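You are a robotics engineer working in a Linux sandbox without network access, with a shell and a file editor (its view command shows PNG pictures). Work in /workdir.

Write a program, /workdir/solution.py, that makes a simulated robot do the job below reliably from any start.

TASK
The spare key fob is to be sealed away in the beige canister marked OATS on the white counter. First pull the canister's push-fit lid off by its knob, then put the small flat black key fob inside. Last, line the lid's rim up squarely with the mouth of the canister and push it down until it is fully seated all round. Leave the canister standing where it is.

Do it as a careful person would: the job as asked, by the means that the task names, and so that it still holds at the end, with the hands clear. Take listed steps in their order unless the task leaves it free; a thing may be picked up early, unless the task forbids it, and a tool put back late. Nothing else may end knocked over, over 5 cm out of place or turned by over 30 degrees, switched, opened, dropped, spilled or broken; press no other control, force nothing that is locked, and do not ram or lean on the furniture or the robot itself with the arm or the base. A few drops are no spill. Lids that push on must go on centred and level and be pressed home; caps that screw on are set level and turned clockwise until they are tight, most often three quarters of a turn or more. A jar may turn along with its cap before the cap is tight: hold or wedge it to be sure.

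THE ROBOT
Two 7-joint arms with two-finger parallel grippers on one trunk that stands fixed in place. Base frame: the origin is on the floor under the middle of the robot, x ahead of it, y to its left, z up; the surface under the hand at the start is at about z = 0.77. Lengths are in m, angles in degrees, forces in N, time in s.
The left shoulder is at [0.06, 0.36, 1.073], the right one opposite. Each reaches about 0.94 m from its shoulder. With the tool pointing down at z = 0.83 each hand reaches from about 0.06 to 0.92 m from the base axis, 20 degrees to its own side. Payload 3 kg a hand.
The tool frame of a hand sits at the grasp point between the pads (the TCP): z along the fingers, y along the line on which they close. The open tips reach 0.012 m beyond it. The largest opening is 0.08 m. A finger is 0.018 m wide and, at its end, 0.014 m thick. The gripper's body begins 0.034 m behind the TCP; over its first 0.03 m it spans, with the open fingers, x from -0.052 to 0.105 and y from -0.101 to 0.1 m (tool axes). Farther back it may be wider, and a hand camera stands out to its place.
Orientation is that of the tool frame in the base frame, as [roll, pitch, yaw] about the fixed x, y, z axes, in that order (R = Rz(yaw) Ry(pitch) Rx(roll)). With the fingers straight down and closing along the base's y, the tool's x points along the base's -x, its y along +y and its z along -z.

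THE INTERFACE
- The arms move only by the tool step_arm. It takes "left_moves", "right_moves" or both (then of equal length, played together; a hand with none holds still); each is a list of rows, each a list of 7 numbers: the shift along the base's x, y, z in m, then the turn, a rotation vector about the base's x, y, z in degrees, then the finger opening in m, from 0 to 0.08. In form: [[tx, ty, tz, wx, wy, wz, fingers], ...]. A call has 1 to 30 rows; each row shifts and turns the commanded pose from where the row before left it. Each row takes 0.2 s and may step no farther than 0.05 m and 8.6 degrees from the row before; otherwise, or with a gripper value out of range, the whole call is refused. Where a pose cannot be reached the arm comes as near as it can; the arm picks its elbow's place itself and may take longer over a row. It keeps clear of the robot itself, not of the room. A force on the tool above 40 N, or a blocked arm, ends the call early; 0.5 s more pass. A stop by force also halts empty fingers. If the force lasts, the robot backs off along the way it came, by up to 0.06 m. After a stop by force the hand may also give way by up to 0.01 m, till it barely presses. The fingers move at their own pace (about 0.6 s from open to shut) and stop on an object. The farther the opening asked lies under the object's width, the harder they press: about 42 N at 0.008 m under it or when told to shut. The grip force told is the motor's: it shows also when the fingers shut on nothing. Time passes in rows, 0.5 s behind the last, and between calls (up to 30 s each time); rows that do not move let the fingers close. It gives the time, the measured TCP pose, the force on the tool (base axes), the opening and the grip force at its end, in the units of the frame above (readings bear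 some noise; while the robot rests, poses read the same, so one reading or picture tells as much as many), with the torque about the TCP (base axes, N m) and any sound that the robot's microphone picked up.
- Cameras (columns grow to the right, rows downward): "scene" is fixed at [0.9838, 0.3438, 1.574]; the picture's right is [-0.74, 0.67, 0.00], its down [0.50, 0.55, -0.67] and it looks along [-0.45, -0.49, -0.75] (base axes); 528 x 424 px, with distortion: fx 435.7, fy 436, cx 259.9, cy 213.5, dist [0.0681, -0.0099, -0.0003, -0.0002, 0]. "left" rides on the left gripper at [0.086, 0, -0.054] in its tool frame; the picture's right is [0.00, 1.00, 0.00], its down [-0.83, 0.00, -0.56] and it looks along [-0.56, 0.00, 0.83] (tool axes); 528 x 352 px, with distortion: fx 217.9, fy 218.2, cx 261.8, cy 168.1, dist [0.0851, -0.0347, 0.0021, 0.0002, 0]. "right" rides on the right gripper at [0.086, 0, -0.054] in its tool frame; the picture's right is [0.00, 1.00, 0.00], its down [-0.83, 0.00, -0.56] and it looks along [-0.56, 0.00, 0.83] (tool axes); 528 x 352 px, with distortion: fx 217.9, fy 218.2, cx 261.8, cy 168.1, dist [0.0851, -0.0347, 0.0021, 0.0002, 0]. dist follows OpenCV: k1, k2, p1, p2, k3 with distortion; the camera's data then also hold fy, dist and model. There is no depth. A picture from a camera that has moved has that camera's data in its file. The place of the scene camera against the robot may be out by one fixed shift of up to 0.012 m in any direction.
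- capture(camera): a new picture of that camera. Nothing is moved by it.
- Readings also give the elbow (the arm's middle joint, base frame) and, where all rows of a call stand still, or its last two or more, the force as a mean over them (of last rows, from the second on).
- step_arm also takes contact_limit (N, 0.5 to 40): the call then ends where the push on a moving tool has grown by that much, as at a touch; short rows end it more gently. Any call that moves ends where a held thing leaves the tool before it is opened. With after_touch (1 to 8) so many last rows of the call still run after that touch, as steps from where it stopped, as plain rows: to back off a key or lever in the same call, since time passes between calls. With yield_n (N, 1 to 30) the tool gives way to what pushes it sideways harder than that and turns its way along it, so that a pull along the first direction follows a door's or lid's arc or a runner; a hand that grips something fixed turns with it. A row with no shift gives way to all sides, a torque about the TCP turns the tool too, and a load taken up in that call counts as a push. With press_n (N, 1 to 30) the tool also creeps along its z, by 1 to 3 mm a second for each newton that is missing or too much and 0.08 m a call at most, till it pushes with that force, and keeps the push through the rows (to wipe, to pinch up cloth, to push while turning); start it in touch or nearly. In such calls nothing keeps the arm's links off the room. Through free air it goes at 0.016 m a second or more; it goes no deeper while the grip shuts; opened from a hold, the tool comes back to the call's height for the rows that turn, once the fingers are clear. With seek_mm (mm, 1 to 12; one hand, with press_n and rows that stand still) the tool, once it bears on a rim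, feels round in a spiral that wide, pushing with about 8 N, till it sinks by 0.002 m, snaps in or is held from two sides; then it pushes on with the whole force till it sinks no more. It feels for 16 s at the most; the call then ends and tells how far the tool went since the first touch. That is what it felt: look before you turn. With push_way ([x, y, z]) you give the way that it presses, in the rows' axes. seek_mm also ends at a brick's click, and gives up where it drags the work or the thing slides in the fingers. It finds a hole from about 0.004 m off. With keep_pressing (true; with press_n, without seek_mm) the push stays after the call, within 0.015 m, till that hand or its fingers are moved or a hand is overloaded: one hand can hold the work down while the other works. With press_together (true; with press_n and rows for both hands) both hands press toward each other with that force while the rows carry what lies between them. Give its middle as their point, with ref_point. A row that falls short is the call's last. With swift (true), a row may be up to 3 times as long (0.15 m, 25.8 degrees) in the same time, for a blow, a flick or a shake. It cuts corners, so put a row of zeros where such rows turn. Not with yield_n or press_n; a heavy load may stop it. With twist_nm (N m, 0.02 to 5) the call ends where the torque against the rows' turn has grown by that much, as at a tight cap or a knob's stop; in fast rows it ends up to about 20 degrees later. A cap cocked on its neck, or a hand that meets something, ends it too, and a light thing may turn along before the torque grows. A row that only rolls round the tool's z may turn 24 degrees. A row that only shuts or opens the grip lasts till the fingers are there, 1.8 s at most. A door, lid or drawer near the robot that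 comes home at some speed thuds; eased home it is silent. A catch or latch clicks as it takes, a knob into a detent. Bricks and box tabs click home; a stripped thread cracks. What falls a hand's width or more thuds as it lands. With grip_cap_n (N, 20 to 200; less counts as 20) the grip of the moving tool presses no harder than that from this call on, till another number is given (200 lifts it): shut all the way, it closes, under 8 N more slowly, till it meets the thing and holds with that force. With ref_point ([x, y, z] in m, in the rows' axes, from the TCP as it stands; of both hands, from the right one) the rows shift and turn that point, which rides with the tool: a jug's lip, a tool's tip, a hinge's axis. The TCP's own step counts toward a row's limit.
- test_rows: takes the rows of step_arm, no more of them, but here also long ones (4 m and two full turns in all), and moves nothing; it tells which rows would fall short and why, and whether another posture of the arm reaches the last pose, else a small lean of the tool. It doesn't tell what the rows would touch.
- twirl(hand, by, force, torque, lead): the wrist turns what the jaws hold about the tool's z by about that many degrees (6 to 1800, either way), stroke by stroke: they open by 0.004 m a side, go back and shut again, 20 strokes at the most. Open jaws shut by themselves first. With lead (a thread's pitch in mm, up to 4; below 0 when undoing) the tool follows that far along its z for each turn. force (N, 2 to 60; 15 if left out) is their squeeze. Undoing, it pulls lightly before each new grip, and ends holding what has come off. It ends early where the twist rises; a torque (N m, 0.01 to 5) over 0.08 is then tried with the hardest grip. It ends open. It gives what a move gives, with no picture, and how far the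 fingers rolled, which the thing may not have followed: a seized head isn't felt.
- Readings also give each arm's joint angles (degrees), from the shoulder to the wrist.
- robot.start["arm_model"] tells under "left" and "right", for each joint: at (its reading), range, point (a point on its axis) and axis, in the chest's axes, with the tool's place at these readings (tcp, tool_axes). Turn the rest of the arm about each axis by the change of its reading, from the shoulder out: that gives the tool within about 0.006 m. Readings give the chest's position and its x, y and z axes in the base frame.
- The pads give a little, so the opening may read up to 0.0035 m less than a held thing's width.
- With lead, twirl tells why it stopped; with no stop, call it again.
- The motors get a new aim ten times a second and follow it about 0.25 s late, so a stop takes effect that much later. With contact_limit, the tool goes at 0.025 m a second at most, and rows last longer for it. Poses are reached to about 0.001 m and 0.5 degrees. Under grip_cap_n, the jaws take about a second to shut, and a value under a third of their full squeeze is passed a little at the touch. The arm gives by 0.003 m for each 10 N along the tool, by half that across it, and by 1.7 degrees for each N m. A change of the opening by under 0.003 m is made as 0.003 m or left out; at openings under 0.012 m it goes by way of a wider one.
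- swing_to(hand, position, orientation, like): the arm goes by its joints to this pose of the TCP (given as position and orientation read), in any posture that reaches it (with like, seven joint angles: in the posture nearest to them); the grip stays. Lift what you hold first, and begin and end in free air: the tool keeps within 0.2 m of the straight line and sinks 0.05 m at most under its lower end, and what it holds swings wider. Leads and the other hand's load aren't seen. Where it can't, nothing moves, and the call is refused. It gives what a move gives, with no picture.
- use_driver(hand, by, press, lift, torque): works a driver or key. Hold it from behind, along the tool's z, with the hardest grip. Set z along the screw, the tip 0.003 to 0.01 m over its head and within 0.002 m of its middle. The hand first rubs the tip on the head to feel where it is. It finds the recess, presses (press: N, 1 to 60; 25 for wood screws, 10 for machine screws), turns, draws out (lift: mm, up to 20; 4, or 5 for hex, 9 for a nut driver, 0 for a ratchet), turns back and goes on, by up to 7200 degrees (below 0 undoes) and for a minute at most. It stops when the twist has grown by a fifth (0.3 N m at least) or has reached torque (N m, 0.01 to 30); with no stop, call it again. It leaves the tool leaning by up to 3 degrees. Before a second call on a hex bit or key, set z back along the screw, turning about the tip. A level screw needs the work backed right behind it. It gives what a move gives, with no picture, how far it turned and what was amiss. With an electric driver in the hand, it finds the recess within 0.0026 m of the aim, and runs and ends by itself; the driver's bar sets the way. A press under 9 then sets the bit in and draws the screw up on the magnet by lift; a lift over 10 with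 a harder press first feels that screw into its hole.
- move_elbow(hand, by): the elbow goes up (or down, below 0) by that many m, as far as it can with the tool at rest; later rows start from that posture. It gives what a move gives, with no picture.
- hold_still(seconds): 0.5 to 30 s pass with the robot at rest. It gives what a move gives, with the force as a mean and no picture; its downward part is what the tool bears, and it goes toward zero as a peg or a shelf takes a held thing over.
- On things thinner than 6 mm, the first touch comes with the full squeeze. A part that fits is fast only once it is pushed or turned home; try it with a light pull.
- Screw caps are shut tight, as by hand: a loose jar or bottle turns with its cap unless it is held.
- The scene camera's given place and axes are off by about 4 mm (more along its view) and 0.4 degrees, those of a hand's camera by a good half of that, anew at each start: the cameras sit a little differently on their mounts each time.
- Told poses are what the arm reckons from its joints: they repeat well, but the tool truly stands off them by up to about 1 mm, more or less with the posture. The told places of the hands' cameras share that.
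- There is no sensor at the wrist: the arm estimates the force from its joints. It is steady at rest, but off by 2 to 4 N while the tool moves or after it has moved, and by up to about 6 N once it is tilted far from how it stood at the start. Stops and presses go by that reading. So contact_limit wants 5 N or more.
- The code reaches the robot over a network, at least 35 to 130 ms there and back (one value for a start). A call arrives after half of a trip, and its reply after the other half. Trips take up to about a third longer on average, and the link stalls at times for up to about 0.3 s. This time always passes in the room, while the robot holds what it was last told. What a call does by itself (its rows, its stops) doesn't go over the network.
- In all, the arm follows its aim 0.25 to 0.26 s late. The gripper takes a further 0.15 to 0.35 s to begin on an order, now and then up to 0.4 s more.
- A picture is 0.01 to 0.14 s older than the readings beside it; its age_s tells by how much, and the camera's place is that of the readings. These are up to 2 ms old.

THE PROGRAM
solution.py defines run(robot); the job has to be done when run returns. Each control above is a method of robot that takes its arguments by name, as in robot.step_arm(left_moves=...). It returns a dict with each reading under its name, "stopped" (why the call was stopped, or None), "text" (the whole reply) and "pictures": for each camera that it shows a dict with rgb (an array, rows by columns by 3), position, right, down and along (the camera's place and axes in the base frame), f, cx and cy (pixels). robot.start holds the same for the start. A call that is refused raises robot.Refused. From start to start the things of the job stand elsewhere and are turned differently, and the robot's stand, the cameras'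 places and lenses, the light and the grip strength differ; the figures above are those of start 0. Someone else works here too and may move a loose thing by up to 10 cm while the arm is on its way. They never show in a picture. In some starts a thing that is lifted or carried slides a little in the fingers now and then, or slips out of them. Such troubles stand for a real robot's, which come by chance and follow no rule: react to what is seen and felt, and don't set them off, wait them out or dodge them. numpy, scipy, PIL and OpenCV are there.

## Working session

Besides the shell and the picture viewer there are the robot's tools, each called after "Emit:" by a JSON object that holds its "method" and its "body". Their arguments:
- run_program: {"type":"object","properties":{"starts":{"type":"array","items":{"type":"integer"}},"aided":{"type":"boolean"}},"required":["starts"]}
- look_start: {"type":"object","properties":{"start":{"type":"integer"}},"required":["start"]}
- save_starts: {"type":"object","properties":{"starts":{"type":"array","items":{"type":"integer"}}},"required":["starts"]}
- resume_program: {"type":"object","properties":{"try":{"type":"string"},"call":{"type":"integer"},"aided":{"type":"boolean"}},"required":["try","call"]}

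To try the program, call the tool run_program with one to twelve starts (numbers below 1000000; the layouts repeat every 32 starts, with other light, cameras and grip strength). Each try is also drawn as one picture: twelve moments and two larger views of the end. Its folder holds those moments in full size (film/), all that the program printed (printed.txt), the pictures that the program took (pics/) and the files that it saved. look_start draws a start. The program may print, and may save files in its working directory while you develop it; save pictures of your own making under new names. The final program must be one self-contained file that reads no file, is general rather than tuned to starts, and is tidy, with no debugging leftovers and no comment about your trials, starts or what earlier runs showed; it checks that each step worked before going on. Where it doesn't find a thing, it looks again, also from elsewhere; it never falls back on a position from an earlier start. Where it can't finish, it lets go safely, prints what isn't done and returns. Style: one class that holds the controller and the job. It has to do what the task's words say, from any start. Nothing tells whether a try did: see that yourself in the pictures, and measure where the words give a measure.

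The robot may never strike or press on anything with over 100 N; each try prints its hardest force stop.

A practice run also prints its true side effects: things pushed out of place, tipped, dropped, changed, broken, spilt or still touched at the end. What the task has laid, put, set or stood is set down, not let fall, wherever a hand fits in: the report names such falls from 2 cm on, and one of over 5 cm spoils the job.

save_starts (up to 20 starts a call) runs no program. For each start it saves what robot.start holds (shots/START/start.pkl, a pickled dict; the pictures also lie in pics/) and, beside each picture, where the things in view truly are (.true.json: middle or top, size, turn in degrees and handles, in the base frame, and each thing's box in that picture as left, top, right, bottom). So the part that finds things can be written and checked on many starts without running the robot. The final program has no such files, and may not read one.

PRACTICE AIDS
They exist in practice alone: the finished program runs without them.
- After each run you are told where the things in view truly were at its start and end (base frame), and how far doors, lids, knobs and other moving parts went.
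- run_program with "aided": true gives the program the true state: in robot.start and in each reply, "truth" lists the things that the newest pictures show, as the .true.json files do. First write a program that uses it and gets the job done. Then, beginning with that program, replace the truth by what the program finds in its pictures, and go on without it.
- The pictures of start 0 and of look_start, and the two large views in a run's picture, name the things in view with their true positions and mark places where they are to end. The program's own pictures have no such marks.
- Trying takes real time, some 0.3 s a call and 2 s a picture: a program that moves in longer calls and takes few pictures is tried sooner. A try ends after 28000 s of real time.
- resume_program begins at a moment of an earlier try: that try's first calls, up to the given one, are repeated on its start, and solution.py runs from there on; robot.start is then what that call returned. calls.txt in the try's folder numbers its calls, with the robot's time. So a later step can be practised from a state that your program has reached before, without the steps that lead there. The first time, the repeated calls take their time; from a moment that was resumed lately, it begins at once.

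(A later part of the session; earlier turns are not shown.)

```bash
cd /workdir; sed -n 1,560p dev/clean.py
```

```text
"""Pull the lid off the oats canister, put the key fob in and press the lid home again.

A pose is [x, y, z, yaw, lean, roll] in metres and degrees. A hand's own frame is its tool frame set
upright: z points from the grasp point to the wrist, the fingers close along y, the camera sits at -x.
"""
import itertools
import re
from types import SimpleNamespace

import cv2
import numpy as np
from scipy.spatial.transform import Rotation

# The robot.
SIDE = {"left": 1, "right": -1}
SHOULDER = {hand: np.array([0.06, 0.36 * side, 1.073]) for hand, side in SIDE.items()}
UPRIGHT = np.diag([-1.0, 1.0, -1.0])
UPPER_ARM, FOREARM, FOREARM_BEND = 0.3266, 0.3928, np.radians(12.1)
WRIST_UP, WRIST_BACK = 0.207, 0.088
WRIST_REACH, WRIST_TWIST = 0.718, (-203, 113)

# The things. The lid's frame is at the middle of its knob, the canister's at the middle of its mouth.
COUNTER = 0.77
CAN_RADIUS, MOUTH_RADIUS, CAN_HEIGHT = 0.0532, 0.0524, 0.135
LID_RADIUS, LID_OVERLAP = 0.055, 0.014
LID_PROFILE = [(0, 0), (0.055, 0), (0.055, 0.0158), (0.0527, 0.0185), (0.0486, 0.0213), (0.03, 0.0252), (0, 0.0268)]
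KNOB_UP, KNOB_RADIUS, KNOB_HALF_HEIGHT = 0.039, 0.0108, 0.007
FOB_LENGTH, FOB_WIDTH, FOB_THICKNESS = 0.06, 0.035, 0.012
FOB_PROFILE = [(0, 0.006), (0.0145, 0.006), (0.0166, 0.0051), (0.0175, 0.003)]
RIM = COUNTER + CAN_HEIGHT
KNOB_SEATED = RIM - LID_OVERLAP + KNOB_UP
KNOB_LYING = COUNTER + KNOB_UP
FOB_LYING = COUNTER + FOB_THICKNESS / 2

# Shades as ranges of log brightness, log red/blue and log red/green, all against the counter's white.
SHADES = {
    "white": ((-0.5, 0.4), (-0.1, 0.1), (-0.06, 0.06)),
    "beige": ((-0.9, 0.2), (0.12, 0.47), (0.02, 0.2)),
    "wood": ((-1.3, 0.1), (0.42, 0.95), (0.13, 0.4)),
    "black": ((-9, -0.8), (-0.4, 0.4), (-0.3, 0.3)),
    "dim": ((-9, -0.75), (-0.4, 0.8), (-0.3, 0.4)),
    "light": ((-0.75, 9), (-9, 9), (-9, 9)),
}

# Seen from above, each thing is a patch of one shade within a ring of another: (shade, radius from, radius to).
CUES = {
    "lid": (("wood", 0, 0.008), ("beige", 0.018, 0.035)),
    "canister": (("dim", 0.02, 0.048), ("light", 0.058, 0.07)),
    "fob": (("black", 0, 0.016), ("white", 0.042, 0.055)),
}

# The forms in which a thing may show: its height there, the yaws to try, how far a fit may move each part
# of its pose, and the share of its outline that has to lie on edges.
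FORMS = {
    "lid": {
        "closed": (KNOB_SEATED, (0,), (0.02, 0.02, 0.0005, 0.01, 0.2, 0.2), 0.65),
        "loose": (KNOB_SEATED + 0.008, (0,), (0.02, 0.02, 0.01, 0.01, 6, 6), 0.65),
        "lying": (KNOB_LYING, (0,), (0.02, 0.02, 0.002, 0.01, 3, 3), 0.75),
    },
    "canister": {"open": (RIM, (0,), (0.02, 0.02, 0.0005, 0.01, 0.3, 0.3), 0.65)},
    "fob": {"flat": (FOB_LYING, (0, 45, 90, 135), (0.02, 0.02, 0.001, 60, 0.1, 0.1), 0.75)},
}
ENOUGH_OUTLINE = 90

# The work space, as a grid of cells with levels above the counter.
CELL = 0.004
CORNER = np.array([0.25, -0.7])
GRID = np.stack(np.meshgrid(np.arange(225), np.arange(325), indexing="ij"), -1) * CELL + CORNER
IN_REACH = np.min([np.linalg.norm(GRID - shoulder[:2], axis=2) for shoulder in SHOULDER.values()], 0) < 0.95
LEVELS = np.arange(0, 0.4, 0.025)

HOVER = RIM + 0.085              # height at which things are carried
HIGH = 1.2                       # height at which an empty hand waits, turns or searches
RELEASE = 0.006                  # how much wider the fingers open to let go
KNOB_GRIP = 0.003                # grasp point above the middle of the knob
KNOB_OPENING = 0.05
TOUCH = 6.0                      # newtons that count as a touch
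PRESS, PRESS_MOST = 15.0, 36.0   # newtons on the lid once it has snapped, and the most before that
DRAG_COST = 4.0                  # how much easier a grasp has to get for a drag to be worth it
ATTEMPTS = 12


class SealFob:
    """The controller and the job. A step that goes wrong raises RuntimeError and is tried again."""

    def __init__(self, robot):
        self.robot = robot
        self.state = robot.start
        self.opening = {hand: 0.08 for hand in SIDE}
        self.mount = {hand: np.zeros(3) for hand in SIDE}
        self.models = self.make_models()
        self.things = {}
        self.held = None
        self.blocked = []
        self.snapped = True
        self.fob_was_lifted = False
        self.bare = np.zeros(GRID.shape[:2], bool)
        self.heights = np.full(GRID.shape[:2], np.inf)
        self.counter = np.ones(GRID.shape[:2], bool)
        self.gangway = np.zeros(GRID.shape[:2], bool)

    # ---------------------------------------------------------------- geometry

    @staticmethod
    def turn(pose):
        """The rotation matrix of one pose or of many."""
        return Rotation.from_euler("ZYX", np.asarray(pose)[..., 3:] * [1, -1, 1], degrees=True).as_matrix()

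    @staticmethod
    def angles(matrix, near):
        """Yaw, lean and roll of a rotation, with the yaw counted on from a nearby one."""
        yaw, pitch, roll = Rotation.from_matrix(matrix).as_euler("ZYX", degrees=True)
        return np.array([near + (yaw - near + 180) % 360 - 180, -pitch, roll])

    @staticmethod
    def unit(vectors):
        return vectors / (np.linalg.norm(vectors, axis=-1, keepdims=True) + 1e-12)

    @staticmethod
    def apart(a, b):
        """The distance between places as seen from above."""
        return np.hypot(a[..., 0] - b[..., 0], a[..., 1] - b[..., 1])

    @staticmethod
    def shifted(pose, up):
        return pose + [0, 0, up, 0, 0, 0]

    @staticmethod
    def raised(pose, height=HOVER):
        """The pose, lifted if it lies under a height."""
        return np.concatenate([pose[..., :2], np.maximum(pose[..., 2:3], height), pose[..., 3:]], -1)

    @staticmethod
    def bearing(hand, place):
        away = place[..., :2] - SHOULDER[hand][:2]
        return np.degrees(np.arctan2(away[..., 1], away[..., 0]))

    def to_base(self, points, pose):
        return points @ np.swapaxes(self.turn(pose), -1, -2) + pose[..., None, :3]

    def to_own(self, points, pose):
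        return (points - pose[:3]) @ self.turn(pose)

    def compose(self, outer, inner):
        """A pose that is given within another one, in the base frame."""
        rotation = self.turn(outer) @ self.turn(inner)
        return np.r_[outer[:3] + self.turn(outer) @ inner[:3], self.angles(rotation, outer[3] + inner[3])]

    def inverse(self, pose):
        return np.r_[self.to_own(np.zeros(3), pose), self.angles(self.turn(pose).T, -pose[3])]

    @staticmethod
    def make_models():
        """Each form as solids, the topmost first, each with its shade."""
        def solid(profile, count, power=2, stretch=0.0):
            """Level rings at each (radius, z); a higher power squares them off, and stretch lengthens them."""
            angle = np.arange(count) * 2 * np.pi / count
            cos, sin = np.cos(angle), np.sin(angle)
            radius, z = np.transpose(list(profile))[..., None]
            reach = ((cos / (radius + stretch + 1e-6)) ** power + (sin / (radius + 1e-6)) ** power) ** (-1 / power)
            return np.stack(np.broadcast_arrays(reach * cos, reach * sin, z), -1)

        arc = np.linspace(0, np.pi, 9)
        knob = solid(zip(KNOB_RADIUS * np.sin(arc), -KNOB_HALF_HEIGHT * np.cos(arc)), 24)
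        cap = solid([(radius, z - KNOB_UP) for radius, z in LID_PROFILE], 96)
        mouth = solid([(0, -1e-6), (MOUTH_RADIUS, 0), (0, 1e-6)], 96)
        wall = solid([(0, -CAN_HEIGHT), *((CAN_RADIUS, z) for z in np.linspace(-CAN_HEIGHT, 0, 20)), (0, 0)], 48)
        underside = [(radius, -z) for radius, z in FOB_PROFILE]
        fob = solid(underside + FOB_PROFILE[::-1], 96, 16, (FOB_LENGTH - FOB_WIDTH) / 2)
        lid = [(knob, "wood"), (cap, "beige")]
        return {
            "closed": [(knob, "wood"), (cap[1:], "beige"), (wall + [0, 0, RIM - KNOB_SEATED], "beige")],
            "loose": lid, "lying": lid, "open": [(mouth, "dim"), (wall, "beige")], "flat": [(fob, "black")],
        }

    @staticmethod
    def block(lower, upper, spacing):
        """Points on the solid between two level rectangles, each (z, x from, x to, y from, y to)."""
        sizes = (upper[0] - lower[0], lower[2] - lower[1], lower[4] - lower[3])
        steps = [np.linspace(0, 1, 2 + int(abs(size) / spacing)) for size in sizes]
        shares = np.stack(np.meshgrid(*steps), -1).reshape(-1, 3)
        up, along, across = shares[(shares % 1 == 0).any(1)].T
        z, x0, x1, y0, y1 = np.outer(lower, 1 - up) + np.outer(upper, up)
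        return np.c_[x0 + (x1 - x0) * along, y0 + (y1 - y0) * across, z]

    def finger_blocks(self, opening, spacing=0.006):
        """The tips and shanks of both fingers."""
        blocks = []
        for side in (1, -1):
            tip, pad, root = [(z, -0.0095, 0.0095, side * (opening / 2 + inner), side * (opening / 2 + outer))
                              for z, inner, outer in ((-0.012, 0, 0.0145), (0.008, 0, 0.016), (0.04, 0.012, 0.034))]
            blocks += [self.block(tip, pad, spacing), self.block(pad, root, spacing)]
        return blocks

    def body_blocks(self, spacing=0.012):
        """The gripper's housing, its plug, the camera and the wrist."""
        boxes = [(0.034, 0.10, -0.032, 0.032, 0.102), (0.040, 0.10, 0.025, 0.053, 0.025),
                 (0.034, 0.08, -0.107, -0.032, 0.025), (0.10, 0.30, -0.05, 0.05, 0.05)]
        return [self.block((z0, x0, x1, -y, y), (z1, x0, x1, -y, y), spacing) for z0, z1, x0, x1, y in boxes]

    # ---------------------------------------------------------------- pictures

    @staticmethod
    def project(view, points):
        """The pixels of base-frame points; those that the lens can't show land far outside the picture."""
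        x, y, depth = np.moveaxis((points - view.eye) @ view.axes.T, -1, 0)
        x, y = x / np.maximum(depth, 1e-3), y / np.maximum(depth, 1e-3)
        k1, k2, p1, p2, k3 = view.dist
        r = x * x + y * y
        gain = 1 + r * (k1 + r * (k2 + r * k3))
        bent = np.stack([x * gain + 2 * p1 * x * y + p2 * (r + 2 * x * x),
                         y * gain + 2 * p2 * x * y + p1 * (r + 2 * y * y)], -1)
        return np.where(((r < 2.5) & (depth > 1e-3))[..., None], bent * view.focal + view.centre, -1e4)

    @staticmethod
    def sample(image, pixels):
        """The image's values at a table of pixels, NaN outside it."""
        return cv2.remap(np.ascontiguousarray(image, np.float32), pixels.astype(np.float32), None,
                         cv2.INTER_LINEAR, borderValue=(np.nan,) * 4)

    def from_above(self, view, image, height):
        """The image laid out on the grid, as if all in it were at one height."""
        return self.sample(image, self.project(view, np.dstack([GRID, np.full(GRID.shape[:2], height)])))

    def covered(self, view, points, margin=3):
        """The mask of what a convex solid covers in the picture."""
        mask = np.zeros(view.tone.shape[:2], np.uint8)
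        pixels = self.project(view, points.reshape(-1, 3))
        pixels = np.rint(pixels[pixels[:, 0] > -1e3]).astype(np.int32)
        if len(pixels) > 2:
            hull = cv2.convexHull(pixels)
            cv2.fillConvexPoly(mask, hull, 1)
            if margin:
                cv2.polylines(mask, [hull], True, int(margin > 0), 2 * abs(margin))
        return mask > 0

    def look(self, camera, picture=None):
        """A picture with its camera, its shades against the white of the counter, and what the hands hide."""
        if picture is None:
            picture = self.robot.capture(camera=camera)["pictures"][camera]
        view = SimpleNamespace(
            camera=camera, eye=np.array(picture["position"], float), dist=picture.get("dist", np.zeros(5)),
            axes=np.array([picture["right"], picture["down"], picture["along"]]),
            focal=np.array([picture["f"], picture.get("fy", picture["f"])]),
            centre=np.array([picture["cx"], picture["cy"]]))
        if camera in SIDE:
            view.eye += self.turn(self.pose(camera)) @ self.mount[camera]

        rgb = cv2.GaussianBlur(picture["rgb"].astype(np.float32), (0, 0), 0.6)
        logs = np.log(cv2.GaussianBlur(rgb, (0, 0), 0.8) + 4)
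        top = self.from_above(view, logs, COUNTER).reshape(-1, 3)
        white = np.median(top[top.mean(1) > np.nanpercentile(top.mean(1), 95) - 0.15], 0)
        view.tone = (logs - white) @ np.array([[1 / 3, 1, 1], [1 / 3, 0, -1], [1 / 3, -1, 0]], np.float32)
        view.rgb = rgb / np.exp(white)

        view.hidden = np.zeros(rgb.shape[:2], bool)
        for hand in SIDE:
            blocks = self.finger_blocks(self.width(hand), 0.02) + (self.body_blocks(0.05) if hand != camera else [])
            for block in blocks:
                view.hidden |= self.covered(view, self.to_base(block, self.pose(hand)), 4)
        return view

    def outline(self, view, form, pose, hidden):
        """The visible pieces of an outline, as point pairs in the thing's frame, and which bound a dark part."""
        eye = self.to_own(view.eye, pose)
        pieces, dark = [], []
        for mesh, shade in self.models[form]:
            beside = np.roll(mesh, -1, 1)
            normals = np.cross(beside[1:] - mesh[:-1], mesh[1:] - beside[:-1])
            facing = (normals * (eye - (mesh[1:] + beside[:-1]) / 2)).sum(-1) > 0
            level, upright = facing[1:] != facing[:-1], facing != np.roll(facing, 1, 1)
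            ends = np.stack([np.r_[mesh[1:-1][level], mesh[:-1][upright]],
                             np.r_[beside[1:-1][level], mesh[1:][upright]]], 1)
            pixels = self.project(view, self.to_base(ends.mean(1), pose))
            visible = self.sample(hidden, pixels[None])[0] == 0
            pieces.append(ends[visible])
            dark.append(np.full(visible.sum(), shade in ("black", "dim")))
            hidden = hidden | self.covered(view, self.to_base(mesh, pose))
        return np.concatenate(pieces), np.concatenate(dark)

    def edges(self, view, pixels, normals, dark, search):
        """How far along each outward normal the strongest edge lies, and whether it is a clear one."""
        def strength(values):
            rise = np.nan_to_num(values[:, 8:] - values[:, :-8])
            grey = rise.mean(2) / 2
            return np.where(dark[:, None], grey, np.hypot(grey, rise[..., 0] - rise[..., 2]))

        steps = np.arange(-search - 1, search + 1.01, 0.25)
        lines = pixels[:, None] + steps[:, None] * normals[:, None]
        tangents = normals[:, None, ::-1] * [1.5, -1.5]
        profile = np.mean([self.sample(view.rgb, lines + k * tangents) for k in (-1, 0, 1)], 0)
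        coarse = strength(profile) * (~dark[:, None] | (profile[:, :-8].mean(2) < 0.55))
        near = abs(np.arange(coarse.shape[1]) - coarse.argmax(1)[:, None]) <= 7
        # Blur spreads an edge evenly to both sides only in linear light.
        fine = strength(profile ** 2.2) * near
        weight = np.maximum(fine - 0.7 * fine.max(1, keepdims=True), 0) + 1e-12
        return (weight * steps[4:-4]).sum(1) / weight.sum(1), coarse.max(1) > 0.025

    def fit(self, view, outline, pose, spread, searches):
        """Move a pose till its outline lies on edges; also gives the matched share and length (pixels) of it."""
        prior, pose, spread = np.array(pose, float), np.array(pose, float), np.array(spread, float)
        nudges = np.diag([1e-4] * 3 + [0.1] * 3)
        for search in searches:
            ends, dark = outline(pose)
            if len(ends) < 8:
                return pose, 0.0, 0.0
            points = ends.mean(1)
            pixels = self.project(view, self.to_base(points, pose))
            span = np.diff(self.project(view, self.to_base(ends, pose)), axis=1)[:, 0]
            length = np.minimum(np.linalg.norm(span, axis=1), 6)
            normals = self.unit(span[:, ::-1] * [1, -1])
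            inside = self.project(view, self.to_base(points * [0.9, 0.9, 1], pose))
            normals *= np.where(((pixels - inside) * normals).sum(1) < 0, -1, 1)[:, None]
            offset, clear = self.edges(view, pixels, normals, dark, search)
            moved = self.project(view, self.to_base(points, pose + nudges)) - pixels
            slope = (moved * normals).sum(-1).T / nudges.diagonal() * spread
            miss = np.zeros(len(offset))
            for _ in range(6):
                weight = clear * length / 10 / (1 + (4 * miss / search) ** 2)
                step = np.linalg.solve(slope.T @ (slope * weight[:, None]) + np.eye(6),
                                       slope.T @ (weight * offset) + (prior - pose) / spread)
                miss = offset - slope @ step
            pose += step * spread
        distance = np.linalg.norm(self.to_base(points, pose) - view.eye, axis=1)
        tolerance = np.maximum(0.0007 * view.focal[0] / distance, 0.8)
        matched = (length * (clear & (abs(miss) < tolerance))).sum()
        return pose, matched / length.sum(), matched

    def hull_points(self, name):
        """Points on the surface of a thing, in its own frame."""
        return np.concatenate([mesh[:, ::4].reshape(-1, 3) for mesh, _ in self.models[list(FORMS[name])[-1]]])

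    def hidden_from(self, view, name, height):
        """What the hands and the other, higher things hide in the picture."""
        hidden = view.hidden
        for other, pose in self.things.items():
            if other != name and pose[2] > height:
                hidden = hidden | self.covered(view, self.to_base(self.hull_points(other), pose))
        return hidden

    def measure(self, view, name, form, pose):
        """Fit a thing to a picture; gives its pose and a score in pixels, 0 where shape or shade are wrong."""
        _, _, spread, least_share = FORMS[name][form]
        hidden = self.hidden_from(view, name, pose[2])
        pose, share, matched = self.fit(view, lambda at: self.outline(view, form, at, hidden), pose,
                                        spread, (9, 6, 4, 2.5, 2.5, 2.5))
        if share < least_share or matched < 30:
            return pose, 0.0
        for mesh, shade in self.models[form]:
            solid = self.to_base(mesh, pose)
            shown = self.of_shade(view, shade)[self.covered(view, solid, -1) & ~hidden]
            if len(shown) > 8 and shown.mean() < 0.45:
                return pose, 0.0
            hidden = hidden | self.covered(view, solid, 2)
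        return pose, matched * share ** 2

    @staticmethod
    def of_shade(view, shade):
        low, high = np.transpose(SHADES[shade])
        return ((view.tone > low) & (view.tone < high)).all(2)

    @staticmethod
    def mean_around(image, inner, outer):
        """For each cell, the mean of the known values from one radius to another; NaN where few are known."""
        steps = np.arange(-int(outer / CELL), int(outer / CELL) + 1) * CELL
        radius = np.hypot(*np.meshgrid(steps, steps))
        kernel = ((radius >= inner) & (radius <= outer)).astype(np.float32)
        known = cv2.filter2D(np.isfinite(image).astype(np.float32), -1, kernel, borderType=cv2.BORDER_CONSTANT)
        total = cv2.filter2D(np.nan_to_num(image).astype(np.float32), -1, kernel, borderType=cv2.BORDER_CONSTANT)
        return np.where(known > 0.4 * kernel.sum(), total / np.maximum(known, 1), np.nan)

    def detect(self, view, name):
        """All sightings of a thing in a picture."""
        sightings = []
        for form, (height, yaws, _, _) in FORMS[name].items():
            hidden = self.hidden_from(view, name, height)
            likeness = (IN_REACH & self.counter).astype(np.float32)
            for shade, inner, outer in CUES[name]:
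                top = self.from_above(view, np.where(hidden, np.nan, self.of_shade(view, shade)), height)
                likeness *= np.nan_to_num(self.mean_around(top, inner, outer))
            likeness = cv2.GaussianBlur(likeness, (0, 0), 0.7)
            peaks = (likeness > 0.3) & (likeness == cv2.dilate(likeness, np.ones((15, 15))))
            guesses = [np.r_[place, height, yaw, 0, 0]
                       for place in GRID[peaks][np.argsort(-likeness[peaks])[:4]] for yaw in yaws]
            if name in self.things:
                guesses.append(np.r_[self.things[name][:2], height, self.things[name][3], 0, 0])
            for guess in guesses:
                pose, score = self.measure(view, name, form, guess)
                if score:
                    sightings.append(SimpleNamespace(pose=pose, form=form, score=score, camera=view.camera))
        return sightings

    def agree(self, found):
        """Of the sightings in several pictures, the best one of the place that they support most."""
        for sighting in sum(found, []):
            sighting.support = sum(max((other.score for other in others if self.apart(other.pose, sighting.pose) < 0.04
                                        and abs(other.pose[2] - sighting.pose[2]) < 0.04), default=0)
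                                   for others in found)
        return max(sum(found, []), default=None,
                   key=lambda sighting: sighting.support + sighting.score * (0.1 if sighting.camera in SIDE else 0.01))

    def counter_in(self, view):
        """The mask of bare counter in a picture: its large, even, white patches."""
        smooth = cv2.GaussianBlur(view.tone[..., 0], (0, 0), 1.0)
        even = np.hypot(*np.gradient(smooth)) < 0.009
        plain = (self.of_shade(view, "white") & (smooth > -0.35) & even).astype(np.uint8)
        labels = cv2.connectedComponents(cv2.morphologyEx(plain, cv2.MORPH_OPEN, np.ones((5, 5))), None, 4)[1]
        top = np.nan_to_num(self.from_above(view, labels, COUNTER)).round().astype(int)
        areas = np.bincount(top.ravel(), (IN_REACH * (top > 0)).ravel(), labels.max() + 1)
        return (areas >= max(600, areas.max() / (6 if view.camera in SIDE else 1)))[labels]

    def chart(self, views):
        """Mark the bare counter, and cut down the height of what may stand on it wherever it shows."""
        for view in views:
            shown = self.counter_in(view)
            for level in LEVELS:
                through = self.from_above(view, shown, COUNTER + level) > 0.5
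                self.heights[through] = np.minimum(self.heights[through], level)
                if level == 0 and view.camera in SIDE:
                    self.bare |= through

        def hull(cells):
            return cv2.fillConvexPoly(np.zeros(self.bare.shape, np.uint8), cv2.convexHull(cells[:, ::-1].copy()), 1)

        cells = np.argwhere(self.heights == 0).astype(np.int32)
        if len(cells):
            near_corners = np.array([[0, 0], [0, self.bare.shape[1] - 1]], np.int32)
            self.counter = cv2.dilate(hull(cells), np.ones((15, 15))) > 0
            self.gangway = cv2.dilate(hull(np.r_[cells, near_corners]) - hull(cells), np.ones((9, 9))) > 0

    def calibrate(self, hand, picture):
        """Learn how the camera sits on its mount from where the black finger pads show."""
        view = self.look(hand, picture)
        inner, outer = self.width(hand) / 2 + 0.002, self.width(hand) / 2 + 0.009
        corners = np.array([(-0.0093, inner, -0.0092), (-0.0093, outer, -0.0092), (-0.0093, outer, 0.0047),
                            (0.0099, outer, 0.0047), (0.0099, inner, 0.0047)])
        marks = corners[:-1, None] + np.linspace(0.15, 0.85, 7)[:, None] * np.diff(corners, axis=0)[:, None]
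        ends = np.stack([marks[:, :-1], marks[:, 1:]], 2).reshape(-1, 2, 3)
        ends = np.r_[ends, ends * [1, -1, 1]]
        pose = self.pose(hand)
        seen, share, _ = self.fit(view, lambda at: (ends, np.ones(len(ends), bool)), pose,
                                  [0.004] * 3 + [0.01] * 3, (14, 10, 6, 3, 2, 2))
        if share > 0.4:
            self.mount[hand] -= self.to_own(seen[:3], pose)

    def note(self, name, sighting):
        """Keep a thing's place; a lid on the canister also tells where that is."""
        self.things[name] = sighting.pose
        if sighting.form in ("closed", "loose"):
            self.things["canister"] = np.r_[sighting.pose[:2], RIM, 0, 0, 0]

    def pictures(self, first, roam):
        """New pictures from the given camera, then from the others and, if the hands may roam, from other places."""
        for camera in sorted((*SIDE, "scene"), key=lambda camera: camera != first):
            yield self.look(camera)
        for hand in SIDE if roam else ():
            self.make_way(hand)
            for bearing in SIDE[hand] * np.array([-15, -40, 5]):
                self.travel(hand, self.around(hand, 0.62, bearing, bearing))
                yield self.look(hand)

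    def locate(self, name, camera, view=None, roam=False):
        """Look for a thing till it has been seen well enough, and note where it is."""
        found, best = [], None
        for view in itertools.chain([view] if view else [], self.pictures(camera, roam)):
            found.append(self.detect(view, name))
            best = self.agree(found)
            if best and best.support > ENOUGH_OUTLINE:
                break
        if best is None:
            raise RuntimeError(f"the {name} is not to be seen")
        self.note(name, best)
        return best

    def find(self, *names):
        """Search, also from elsewhere, for those things whose place isn't known."""
        for name in names:
            if name not in self.things:
                self.locate(name, "right", roam=True)

    def survey(self):
        """Get to know the cameras, the counter and the things on it from the first pictures."""
        pictures = self.robot.start["pictures"]
        for hand in SIDE:
            self.calibrate(hand, pictures[hand])
        views = [self.look(camera, pictures[camera]) for camera in (*SIDE, "scene")]
        self.chart(views)
        for name in ("lid", "fob"):
            best = self.agree([self.detect(view, name) for view in views])
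            if best and best.support > ENOUGH_OUTLINE:
                self.note(name, best)
                self.forget_spot(best.pose)

    # ---------------------------------------------------------------- choosing poses

    def strain(self, hand, poses):
        """For many poses, how far the wrist is from the shoulder and how far its last joint is turned."""
        def dot(a, b):
            return (a * b).sum(-1, keepdims=True)

        ahead, _, up = np.moveaxis(self.turn(poses), -1, 0)
        top = poses[:, :3] + WRIST_UP * up - SHOULDER[hand]
        forearm = self.unit(top)
        for _ in range(10):
            outward = self.unit(forearm - dot(forearm, up) * up)
            wrist = top - WRIST_BACK * outward
            span = np.linalg.norm(wrist, axis=1, keepdims=True)
            line = wrist / span
            cosine = (span ** 2 + FOREARM ** 2 - UPPER_ARM ** 2) / (2 * span * FOREARM)
            bend = np.arccos(np.clip(cosine, -1, 1)) + FOREARM_BEND
            elbow_side = self.unit([0, 0, 1] - line[:, 2:] * line)
            forearm = self.unit(forearm + line * np.cos(bend) - elbow_side * np.sin(bend))
        twist = np.degrees(np.arctan2(dot(np.cross(outward, ahead), up), dot(outward, ahead)))[:, 0]
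        plain = poses[:, 3] - self.bearing(hand, poses)
        return span[:, 0], SIDE[hand] * (plain + (twist - plain + 180) % 360 - 180)

    def room(self):
        """For each level and cell, the distance to whatever else may stand there; below 0 inside it."""
        heights = np.where(self.gangway, 0, self.heights)
        distances = []
        for level in LEVELS:
            taken = (heights > level + LEVELS[1]).astype(np.uint8)
            outside, inside = (cv2.distanceTransform(mask, cv2.DIST_L2, 5) for mask in (1 - taken, taken))
            distances.append(outside - inside)
        return np.array(distances) * CELL

    def crowding(self, points):
        """A cost for each cloud of points, growing as it nears the other things on the counter."""
        room = self.room()
        cells = (points[..., [2, 0, 1]] - np.r_[COUNTER, CORNER]) / [LEVELS[1], CELL, CELL]
        cells = np.clip(cells.astype(int), 0, np.array(room.shape) - 1)
        distance = np.where(points[..., 2] < COUNTER + LEVELS[-1], room[tuple(np.moveaxis(cells, -1, 0))], 1)
        return 60 * np.clip(0.04 - distance.min(-1), 0, 0.2)

    def gap(self, points, target):
        """For each cloud of points, its distance from the canister's wall and, unless that is the aim, the lid."""
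        def from_rim(centre, radius, top, hollow=False):
            radial = self.apart(points, centre) - radius
            return np.hypot(radial if hollow else np.maximum(radial, 0), np.maximum(points[..., 2] - top, 0)).min(-1)

        gaps = [from_rim(self.things["canister"], CAN_RADIUS, RIM, hollow=True)]
        if target != "lid":
            lid = self.things["lid"]
            gaps += [from_rim(lid, radius, lid[2] + z - KNOB_UP) for radius, z in (LID_PROFILE[2], LID_PROFILE[5])]
            gaps.append(from_rim(lid, KNOB_RADIUS, lid[2] + KNOB_HALF_HEIGHT))
        return np.min(gaps, 0)

    def rate(self, hand, poses, opening, target, least_gap=0.01):
        """What each pose costs in strain and closeness to things; infinite where it can't be taken."""
        cost = np.hypot(poses[:, 4], poses[:, 5]) / 15 + abs(poses[:, 3] - self.pose(hand)[3]) / 200
        for level in (poses, self.raised(poses)):
            span, twist = self.strain(hand, level)
            cost += 20 * np.maximum(span - 0.69, 0) + 500 * np.maximum(span - 0.713, 0) + abs(twist) / 400
            cost[(span > WRIST_REACH) | (twist < WRIST_TWIST[0]) | (twist > WRIST_TWIST[1])] = np.inf
        for pose in self.blocked:
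            cost += 5 * (abs(poses - pose) < [0.03, 0.03, 0.03, 25, 10, 10]).all(1)
        usable = np.isfinite(cost)
        if usable.any():
            body = self.to_base(np.concatenate(self.body_blocks()), poses[usable])
            fingers = self.to_base(np.concatenate(self.finger_blocks(opening, 0.01)), poses[usable])
```

```bash
cd /workdir; sed -n 560,1070p dev/clean.py
```

```text
            fingers = self.to_base(np.concatenate(self.finger_blocks(opening, 0.01)), poses[usable])
            gap = np.minimum(self.gap(body, target), self.gap(fingers, target))
            cost[usable] += 100 * np.maximum(2.5 * least_gap - gap, 0) + self.crowding(body[:, ::3])
            cost[usable] += np.where((gap < least_gap) | (body[..., 2].min(1) < COUNTER + 0.008), np.inf, 0)
        return cost

    def stances(self, hand, place, leans):
        """Hand poses at a place, for the given leans (first index) and all the yaws of the wrist (second index)."""
        yaws = self.bearing(hand, place) + SIDE[hand] * np.arange(-210, 151, 10)
        return np.array([[[*place[:3], yaw, lean, 0] for yaw in yaws] for lean in leans])

    def knob_grasps(self, hand):
        """Ways to take the knob, with a lean that also lets the hand hold the lid level over the canister."""
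        leans = np.arange(0, 25, 2)
        grasps = self.stances(hand, self.things["lid"], leans)
        grasps[..., 2] += KNOB_GRIP + 0.004 * np.sin(np.radians(grasps[..., 4]))
        seats = self.stances(hand, np.r_[self.things["canister"][:2], KNOB_SEATED + KNOB_GRIP], leans)
        grasp_cost, seat_cost = (self.rate(hand, poses.reshape(-1, 6), KNOB_OPENING, "lid").reshape(len(leans), -1)
                                 for poses in (grasps, seats))
        return grasps.reshape(-1, 6), ((grasp_cost + seat_cost.min(1, keepdims=True)) / 2).ravel()

    def fob_grasps(self, hand, fob=None):
        """Ways to take the fob: best squarely across its middle, but askew or by its ends where reach demands it."""
        fob = self.things["fob"] if fob is None else fob
        bearing = self.bearing(hand, fob)
        leans = np.radians(np.arange(-48, 19, 3))
        heights = COUNTER + 0.002 + 0.012 * np.cos(leans) + 0.0095 * abs(np.sin(leans))
        grasps, awkward = [], []
        for quarter, skew, nearer in itertools.product(range(-6, 7), (0, -10, 10, -20, 20, -30, 30), (0, 0.012)):
            square = (fob[3] - bearing) % 180 + 90 * quarter
            by_ends = quarter % 2
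            if not -215 < SIDE[hand] * (square + skew) < 155 or by_ends and (abs(skew) > 10 or nearer):
                continue
            along = np.radians(bearing + square)
            place = fob[:2] - nearer * np.sign(np.cos(np.radians(square))) * np.array([np.cos(along), np.sin(along)])
            grasps += [[*place, z, bearing + square + skew, np.degrees(lean), 0] for lean, z in zip(leans, heights)]
            awkward += [4 * by_ends + (skew / 15) ** 2 + 50 * nearer] * len(leans)
        grasps = np.array(grasps)
        cost = self.rate(hand, grasps, 0.08, "fob") + awkward
        return grasps, cost + self.fob_releases(hand, FOB_WIDTH, np.zeros(6))[1].min()

    def fob_touches(self, hand, stroke):
        """Ways to set the shut fingertips on the fob, at its middle or its near end, and to drag it by a stroke."""
        fob = self.things["fob"]
        near_end = np.sign(self.to_own(SHOULDER[hand], fob)) * [0.023, 0.008, 0]
        places = self.to_base(np.outer([0, 0.6, 1], near_end), fob)
        poses = np.concatenate([self.stances(hand, place, range(-60, 21, 10)).reshape(-1, 6) + [0, 0, 0, 0, 0, roll]
                                for place in places for roll in range(-40, 41, 10)])
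        poses[:, 2] = COUNTER + FOB_THICKNESS
        cost = 60 * self.apart(poses, fob)
        corners = np.array([(x, y, -0.012) for x in (-0.009, 0.009) for y in (-0.014, 0.014)])
        corners = self.to_base(corners, poses * [0, 0, 0, 1, 1, 1])
        lowest = corners[..., 2:] < corners[..., 2:].min(1, keepdims=True) + 0.0005
        poses[:, :3] -= (corners * lowest).sum(1) / lowest.sum(1)
        for share in (0, 0.5, 1):
            usable = np.isfinite(cost)
            if usable.any():
                cost[usable] += self.rate(hand, poses[usable] + share * stroke, 0, "fob", 0.006) / 3
        return poses, cost

    def fob_strokes(self):
        """The drags over free counter that would leave the fob much easier to take, the best first."""
        def awkwardness(place):
            nearest = min(self.apart(place, shoulder) for shoulder in SHOULDER.values())
            return min(30 + 100 * nearest, *(self.fob_grasps(hand, place)[1].min() for hand in SIDE))

        fob = self.things["fob"]
        worth_it = awkwardness(fob) - DRAG_COST
        if worth_it < 1:
            return []
        room = self.mean_around((self.heights == 0) & ~self.gangway, 0, 0.03) > 0.9
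        rated = []
        for length, angle in itertools.product((0.04, 0.08, 0.13), np.radians(np.arange(0, 360, 22.5))):
            stroke = length * np.array([np.cos(angle), np.sin(angle), 0, 0, 0, 0])
            way = np.linspace(fob, fob + stroke, 8)
            clear = all(self.apart(way, self.things[name])[1:].min() > min(0.095, self.apart(fob, self.things[name]))
                        for name in ("canister", "lid"))
            if clear and room.flat[self.apart(GRID, way[-1]).argmin()]:
                rated.append((awkwardness(way[-1]) + 5 * length, stroke))
        return [stroke for cost, stroke in sorted(rated, key=lambda pair: pair[0]) if cost < worth_it]

    def fob_releases(self, hand, width, grip):
        """Ways to hold the fob in the middle of the mouth, each as deep as the hand fits."""
        margin, opening = 0.005, width + RELEASE
        leans = np.arange(-48, 37, 4)
        poses = self.stances(hand, self.things["canister"], leans)
        cloud = np.concatenate(self.finger_blocks(opening, 0.003) + self.body_blocks(0.008))
        for row, lean in zip(poses, leans):
            tipped = np.array([0, 0, 0, 0, lean, 0])
            middle = self.compose(tipped, grip)[:3] / 2 * [1, 1, 0]
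            points = self.to_base(cloud, tipped) - middle
            radial = abs(np.hypot(points[:, 0], points[:, 1]) - CAN_RADIUS)
            near = radial < margin
            row[:, :3] -= self.turn(row * [0, 0, 0, 1, 0, 0]) @ middle
            row[:, 2] = RIM + np.max(np.sqrt(margin ** 2 - radial[near] ** 2) - points[near, 2])
        poses = poses.reshape(-1, 6)
        return poses, self.rate(hand, poses, opening, "fob", 0.002) + 60 * (poses[:, 2] - RIM + 0.025)

    def lid_holds(self, hand, places):
        """Ways to hold the lid level with its knob at the places, for several yaws each."""
        yaws = self.things["lid"][3] + np.arange(-90, 91, 15)
        hand_on_lid = self.inverse(self.held.grip)
        poses = np.array([self.compose(np.r_[place, yaw, 0, 0], hand_on_lid) for place in places for yaw in yaws])
        midway = self.raised(poses + self.pose(hand)) / 2
        midway[:, 2] = HOVER
        on_the_way = self.crowding(self.to_base(np.concatenate(self.body_blocks(0.03)), midway))
        return poses, self.rate(hand, poses, KNOB_OPENING, "lid") + on_the_way

    def lid_rests(self, hand):
        """Ways to set the lid down on bare counter, near the canister but out of the way."""
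        cost = 30 * (1 - np.nan_to_num(self.mean_around(self.bare.astype(np.float32), 0, LID_RADIUS + 0.02)))
        cost += 4 * self.apart(GRID, self.things["canister"])
        for name, least, ample in (("canister", 0.13, 0.18), ("fob", 0.12, 0.22)):
            if name in self.things:
                distance = self.apart(GRID, self.things[name])
                cost += np.where(distance < least, np.inf, 30 * np.maximum(ample - distance, 0))
        cost[self.apart(GRID, SHOULDER[hand]) > max(0.78, self.apart(self.pose(hand), SHOULDER[hand]))] = np.inf
        places, cost = GRID[::4, ::4].reshape(-1, 2), cost[::4, ::4].ravel()
        best = np.argsort(cost)[:40]
        poses, strain = self.lid_holds(hand, np.c_[places[best], np.full(len(best), KNOB_LYING)])
        return poses, strain + np.repeat(np.where(cost[best] < 12, cost[best], np.inf), len(poses) // len(best))

    def choose(self, options, purpose):
        """The cheapest hand and pose that the robot says it can reach; options maps hands to (poses, costs)."""
        for hand in sorted(options, key=lambda hand: options[hand][1].min()):
            poses, cost = options[hand]
            for _ in range(12):
                if not np.isfinite(cost.min()):
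                    break
                self.make_way(hand)
                pose = poses[cost.argmin()]
                rows = self.rows(hand, [*self.route(hand, pose), pose], 0.2, 40)
                if "every row is in reach" in self.robot.test_rows(**{f"{hand}_moves": rows})["text"]:
                    return hand, pose
                cost = np.where((abs(poses - pose) < [0.02, 0.02, 0.02, 12, 4, 4]).all(1), np.inf, cost)
        raise RuntimeError(f"there is no clear way to {purpose}")

    # ---------------------------------------------------------------- moving

    def pose(self, hand):
        tool = Rotation.from_euler("xyz", self.state[f"{hand}_orientation"], degrees=True).as_matrix()
        position = np.array(self.state[f"{hand}_position"])
        near = self.bearing(hand, position) + SIDE[hand] * self.state[f"{hand}_joint angles"][6]
        return np.r_[position, self.angles(tool @ UPRIGHT, near)]

    def width(self, hand):
        return self.state[f"{hand}_width"]

    def push(self, hand):
        """The upward force on a hand, which grows as it presses down."""
        return self.state[f"{hand}_wrist_force"][2]

    def read(self, reply):
        """Take in a reply: the readings, the sounds of the lid, and whether a held thing is still there."""
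        self.state = reply
        for sound in re.findall(r"\b(?:pop|snap)", " ".join(re.findall(r"heard:.*", reply["text"]))):
            self.snapped = sound == "snap"
        if self.held:
            self.things[self.held.name] = self.compose(self.pose(self.held.hand), self.held.grip)
            if self.width(self.held.hand) < 0.012 or "left the tool" in (reply["stopped"] or ""):
                name, self.held = self.held.name, None
                raise RuntimeError(f"the {name} slipped from the fingers")

    def rows(self, hand, poses, pace, turn_pace=8.0):
        """Rows from where the hand really is through the poses; it tilts directly while it spins about itself."""
        way = np.array([self.pose(hand), *poses])
        spins = Rotation.from_euler("z", way[:, 3:4], degrees=True)
        way = np.c_[way[:, :4], (Rotation.from_matrix(self.turn(way)) * spins.inv()).as_rotvec(degrees=True)]
        rows = []
        for here, there in zip(way, way[1:]):
            shift, spin, tilt = map(np.linalg.norm, np.split(there - here, [3, 4]))
            count = int(max(shift / pace, (spin + tilt) / turn_pace)) + 1
            steps = np.linspace(here, there, count + 1)
            frames = Rotation.from_rotvec(steps[:, 4:], True) * Rotation.from_euler("z", steps[:, 3:4], True)
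            turns = (frames[1:] * frames[:-1].inv()).as_rotvec(degrees=True)
            rows += np.c_[np.diff(steps[:, :3], axis=0), turns, np.full(count, self.opening[hand])].tolist()
        return rows

    def move(self, hand, *poses, pace=0.04, **limits):
        """Go through the poses; tells whether nothing stopped the hand."""
        rows = self.rows(hand, poses, pace)
        for first in range(0, len(rows), 30):
            self.read(self.robot.step_arm(**{f"{hand}_moves": rows[first:first + 30]}, **limits))
            if self.state["stopped"]:
                return False
        return True

    def go(self, hand, *poses, pace=0.04, within=0.002):
        """Go through free air and make sure of ending at the last pose."""
        for _ in range(4):
            if not self.move(hand, *poses, pace=pace):
                raise RuntimeError(f"the {hand} hand was stopped: {self.state['stopped']}")
            poses = poses[-1:]
            miss = poses[0] - self.pose(hand)
            if np.linalg.norm(miss[:3]) < within and abs(miss[3:]).max() < 1.5:
                return
        if np.linalg.norm(miss[:3]) > 0.004 or abs(miss[3:]).max() > 3:
            raise RuntimeError(f"the {hand} hand fell short")

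    def lower(self, hand, pose, pace=0.005):
        """Go down to a pose or till a touch; gives how far above the pose the hand ended."""
        for _ in range(4):
            before = self.pose(hand)[2]
            if self.move(hand, pose, pace=pace, contact_limit=TOUCH) or before - self.pose(hand)[2] < 0.002:
                break
        return self.pose(hand)[2] - pose[2]

    def set_fingers(self, hand, opening):
        self.opening[hand] = float(min(opening, 0.08))
        self.read(self.robot.step_arm(**{f"{hand}_moves": [[0, 0, 0, 0, 0, 0, self.opening[hand]]]}))

    def around(self, hand, radius, bearing, yaw):
        """An upright pose high above everything, at a distance and bearing from the shoulder."""
        way = np.array([np.cos(np.radians(bearing)), np.sin(np.radians(bearing))])
        return np.r_[SHOULDER[hand][:2] + radius * way, HIGH, yaw, 0, 0]

    def route(self, hand, goal):
        """The way to above a pose: straight up and across, with an empty hand's big turns made near the robot."""
        here = self.pose(hand)
        way = [self.raised(here)]
        if self.held is None and abs(goal[3] - here[3]) > 60:
            for pose in (here, goal):
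                bearing = self.bearing(hand, pose)
                twist = np.clip(SIDE[hand] * (pose[3] - bearing), WRIST_TWIST[0] + 10, WRIST_TWIST[1] - 10)
                way.append(self.around(hand, 0.46, bearing, bearing + SIDE[hand] * twist))
        return [*way, self.raised(goal)]

    def travel(self, hand, goal):
        """Go to above a pose, more slowly with something in the fingers."""
        self.go(hand, *self.route(hand, goal), pace=0.025 if self.held else 0.045)

    def rest(self, hand):
        """Take an empty hand out of the way, with its camera towards the work."""
        pose = self.around(hand, 0.42, 0, -25 * SIDE[hand])
        if np.linalg.norm(self.pose(hand)[:3] - pose[:3]) > 0.01:
            self.travel(hand, pose)

    def make_way(self, hand):
        """Take the other hand out of this one's way."""
        self.rest("left" if hand == "right" else "right")

    def let_go(self, hand):
        """Open the fingers just enough and take the hand straight up."""
        self.held = None
        self.set_fingers(hand, self.width(hand) + RELEASE)
        self.go(hand, self.raised(self.pose(hand)), pace=0.02, within=0.004)

    # ---------------------------------------------------------------- the job

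    def approach(self, name, options, opening):
        """Go down to the best pose at a thing, looking at it anew on the way; gives the hand and the pose."""
        for _ in range(ATTEMPTS):
            hand, goal = self.choose(options(), f"reach the {name}")
            self.opening[hand] = opening
            self.travel(hand, goal)
            for height in (HOVER, self.things[name][2] + 0.035, COUNTER):
                stage = self.raised(goal, height)
                if self.pose(hand)[2] > stage[2] + 0.005 and self.lower(hand, stage) > 0.004:
                    self.blocked.append(goal)
                    raise RuntimeError(f"the hand met something on its way to the {name}")
                before = self.things[name]
                shift = (self.locate(name, hand).pose - before) * [1, 1, name == "lid", name == "fob", 0, 0]
                shift[3] = (shift[3] + 90) % 180 - 90
                if np.linalg.norm(shift[:3]) > 0.007 or abs(shift[3]) > 8:
                    break
                goal = goal + shift
            else:
                return hand, goal
        raise RuntimeError(f"the {name} is never where it was seen before")

    def take(self, name, grasps, opening, widths):
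        """Take hold of a thing and lift it; gives the hand."""
        hand, grasp = self.approach(name, lambda: {hand: grasps(hand) for hand in SIDE}, opening)
        if self.apart(self.pose(hand), grasp) > 0.001:
            self.go(hand, grasp, pace=0.004, within=0.001)
        if name == "fob":
            self.lower(hand, self.shifted(grasp, -0.005), pace=0.002)
        self.set_fingers(hand, 0)
        if not widths[0] < self.width(hand) < widths[1]:
            self.let_go(hand)
            raise RuntimeError(f"the fingers missed the {name}")
        grip = self.compose(self.inverse(self.pose(hand)), self.things[name])
        if name == "lid":
            grip = self.compose(grip, np.array([0, 0, 0, -grip[3], 0, 0]))
        self.held = SimpleNamespace(name=name, hand=hand, grip=grip, origin=grasp)
        self.go(hand, self.shifted(grasp, 0.015), pace=0.003, within=0.004)
        self.go(hand, self.raised(grasp), pace=0.02)
        return hand

    def take_lid(self):
        """Lift the lid by its knob and see how it hangs; gives the hand and its picture."""
        hand = self.take("lid", self.knob_grasps, KNOB_OPENING, (0.014, 0.026))
        self.snapped = False
        return hand, self.see_held_lid(hand)

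    def see_held_lid(self, hand):
        """Measure the lid's pose in the fingers; gives the picture."""
        view = self.look(hand)
        fits = [self.measure(view, "lid", "loose", self.things["lid"] + [0, 0, 0, 0, lean, 0])
                for lean in (0, -8, 8, -16, 16)]
        pose, score = max(fits, key=lambda fit: fit[1])
        if not score:
            raise RuntimeError("the lid doesn't show in the fingers")
        self.things["lid"] = pose
        self.held.grip = self.compose(self.inverse(self.pose(hand)), pose)
        return view

    def set_down(self, hand, pose):
        """Carry what the hand holds to a pose, lower it till it bears on something and let go."""
        self.travel(hand, pose)
        self.lower(hand, self.shifted(pose, 0.008))
        self.lower(hand, self.shifted(pose, -0.004), pace=0.002)
        self.let_go(hand)

    def open_canister(self):
        """Pull the lid off by its knob and lay it on the counter, clear of the fob."""
        self.find("lid", "canister")
        lid = self.things["lid"]
        in_the_way = "fob" in self.things and self.apart(lid, self.things["fob"]) < 0.09
        if lid[2] > RIM or in_the_way:
            self.forget_spot(self.things["canister"])
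            hand, view = self.take_lid()
            self.locate("canister", hand, view)
            self.set_down(*self.choose({hand: self.lid_rests(hand)}, "set the lid down"))
            if self.locate("lid", hand).form != "lying":
                raise RuntimeError("the lid is not lying on the counter")

    def forget_spot(self, place):
        """Keep a thing of the job, whose shape is known, out of the chart of other things."""
        self.heights[self.apart(GRID, place) < CAN_RADIUS + 0.04] = 0

    def fob_shows_inside(self, view):
        """Whether the canister's floor, as far as the picture shows it, has a dark thing on it."""
        can = self.things["canister"]
        mouth = self.covered(view, self.to_base(self.models["open"][0][0], can), -2) & ~view.hidden
        floor = self.from_above(view, np.where(mouth, view.tone[..., 0], np.nan), FOB_LYING + 0.006)
        floor = floor[(self.apart(GRID, can) < 0.04) & np.isfinite(floor)]
        return len(floor) > 60 and (floor < np.percentile(floor, 90) - 0.9).sum() * CELL ** 2 > 0.0004

    def fob_is_inside(self):
        """Look into the canister from right above."""
        def sights(hand):
            poses = self.stances(hand, np.r_[self.things["canister"][:2], RIM + 0.01], range(-36, 1, 4)).reshape(-1, 6)
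            poses[:, :3] -= self.turn(poses) @ [-0.04, 0, -0.09]
            return poses, self.rate(hand, poses, 0.08, "fob")

        hand, pose = self.choose({hand: sights(hand) for hand in SIDE}, "look into the canister")
        self.travel(hand, pose)
        view = self.look(hand)
        self.locate("canister", hand, view)
        return self.fob_shows_inside(view)

    def drag_fob(self):
        """Where the fob lies too far off or too near the canister, drag it with a fingertip; tells if it had to."""
        for stroke in self.fob_strokes()[:8]:
            if any(np.isfinite(self.fob_touches(hand, stroke)[1].min()) for hand in SIDE):
                break
        else:
            return False
        planned_from = self.things["fob"]
        hand, touch = self.approach("fob", lambda: {hand: self.fob_touches(hand, stroke) for hand in SIDE}, 0)
        if self.apart(self.things["fob"], planned_from) < 0.015:
            free = self.push(hand)
            self.lower(hand, self.shifted(touch, -0.005), pace=0.002)
            self.press(hand, free, lambda: TOUCH)
            self.move(hand, self.pose(hand) + stroke, pace=0.005)
            self.things["fob"] = self.things["fob"] + stroke
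        self.go(hand, self.raised(self.pose(hand)), pace=0.01, within=0.004)
        self.locate("fob", hand)
        return True

    def put_fob_in(self):
        """Take the fob, hold it as deep in the canister as the hand fits, and let go."""
        self.find("lid", "canister")
        if "fob" not in self.things and self.fob_was_lifted and self.fob_is_inside():
            return
        self.find("fob")
        self.open_canister()
        for _ in range(3):
            if not self.drag_fob():
                break
        hand = self.take("fob", self.fob_grasps, 0.08, (0.028, 0.072))
        self.fob_was_lifted = True
        self.approach("canister", lambda: {hand: self.fob_releases(hand, self.width(hand), self.held.grip)}, 0)
        self.let_go(hand)
        del self.things["fob"]
        view = self.look(hand)
        self.locate("canister", hand, view)
        if not self.fob_shows_inside(view) and not self.fob_is_inside():
            raise RuntimeError("the fob doesn't show in the canister")

    def line_up(self, hand):
        """Bring the lid level and centred above the mouth, seeing both in one picture; gives the seated hand pose."""
        for _ in range(8):
            seat = np.r_[self.things["canister"][:2], KNOB_SEATED]
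            if self.apart(self.things["lid"], seat) > 0.01:
                self.travel(*self.choose({hand: self.lid_holds(hand, [seat])}, "bring the lid to the canister"))
            view = self.see_held_lid(hand)
            seen_by = self.locate("canister", hand, view).camera
            lid, can = self.things["lid"], self.things["canister"]
            pose = self.compose(np.r_[can[:2], KNOB_SEATED, lid[3], 0, 0], self.inverse(self.held.grip))
            if seen_by == hand and self.apart(lid, can) < 0.0015 and abs(lid[4:]).max() < 1:
                return pose
            if self.apart(lid, can) <= 0.01:
                self.go(hand, self.raised(pose), pace=0.01, within=0.001)
        raise RuntimeError("the lid won't line up with the mouth")

    def press(self, hand, free, enough):
        """Push straight down in small steps till the force over its free reading is enough."""
        for _ in range(14):
            if self.push(hand) - free > enough():
                break
            self.read(self.robot.step_arm(**{f"{hand}_moves": [[0, 0, -0.0015, 0, 0, 0, self.opening[hand]]]}))
            if self.state["stopped"]:
                break

    def seating_force(self):
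        """How hard to press the lid: firmly once it has snapped, and harder as long as it hasn't."""
        return PRESS if self.snapped else PRESS_MOST

    def seat_lid(self):
        """Take the lid, line it up with the mouth and push it down over the rim."""
        hand, _ = self.take_lid()
        for _ in range(3):
            seated = self.line_up(hand)
            above = self.shifted(seated, LID_OVERLAP + 0.005)
            if self.lower(hand, above) < 0.003:
                self.go(hand, above, pace=0.004, within=0.0008)
                free = self.push(hand)
                if self.lower(hand, seated, pace=0.002) < 0.005:
                    self.press(hand, free, self.seating_force)
                    self.let_go(hand)
                    return hand
            self.go(hand, self.raised(self.pose(hand)), pace=0.005)
        raise RuntimeError("the lid keeps landing on the rim")

    def check_seat(self, hand):
        """Make sure in a picture that the lid is level and as low as a seated one."""
        lid = self.locate("lid", hand).pose
        if abs(lid[2] - KNOB_SEATED) > 0.004 or abs(lid[4:]).max() > 3:
            raise RuntimeError("the lid doesn't sit level on the canister")

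    def close_canister(self):
        """Seat the lid, then press it home once more with shut fingers, which can't pull it loose again."""
        self.find("lid", "canister")
        hand = self.seat_lid()
        self.check_seat(hand)

        top = np.r_[self.things["lid"][:3], self.pose(hand)[3:]]
        top[:3] += [0, 0, KNOB_HALF_HEIGHT] + 0.012 * self.turn(top)[:, 2]
        self.set_fingers(hand, 0)
        self.lower(hand, self.shifted(top, 0.008))
        free = self.push(hand)
        if abs(self.lower(hand, self.shifted(top, -0.001), pace=0.002)) < 0.005:
            self.press(hand, free, self.seating_force)
        self.go(hand, self.raised(top), pace=0.01, within=0.004)
        self.set_fingers(hand, 0.08)
        self.check_seat(hand)
        if not self.snapped:
            raise RuntimeError("the lid has not snapped home")

    def back_off(self):
        """Put back whatever is held, clear the hands away and forget where things were."""
        def put_back():
            self.read(self.robot.hold_still(seconds=1.0))
            if self.held:
                self.set_down(self.held.hand, self.held.origin)

        def release():
            if self.held:
                self.lower(self.held.hand, self.held.origin)
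                self.let_go(self.held.hand)

        for action in (put_back, release, lambda: self.rest("left"), lambda: self.rest("right")):
            try:
                action()
            except (RuntimeError, self.robot.Refused) as trouble:
                print(f"While backing off: {trouble}.")
        self.things.clear()

    def run(self):
        """Do the steps in their order, each till it has worked or the attempts are used up."""
        steps = [(self.open_canister, "the lid is not off"),
                 (self.put_fob_in, "the fob is not in the canister"),
                 (self.close_canister, "the lid is not pressed home")]
        self.survey()
        for number, (step, _) in enumerate(steps):
            for _ in range(ATTEMPTS):
                try:
                    step()
                    break
                except (RuntimeError, self.robot.Refused) as trouble:
                    print(f"Trouble: {trouble}.")
                    self.back_off()
            else:
                print("Not done: " + "; ".join(undone for _, undone in steps[number:]) + ".")
                return
        self.back_off()
        print("Done: the fob is in the canister and the lid is pressed home.")


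def run(robot):
    SealFob(robot).run()
```

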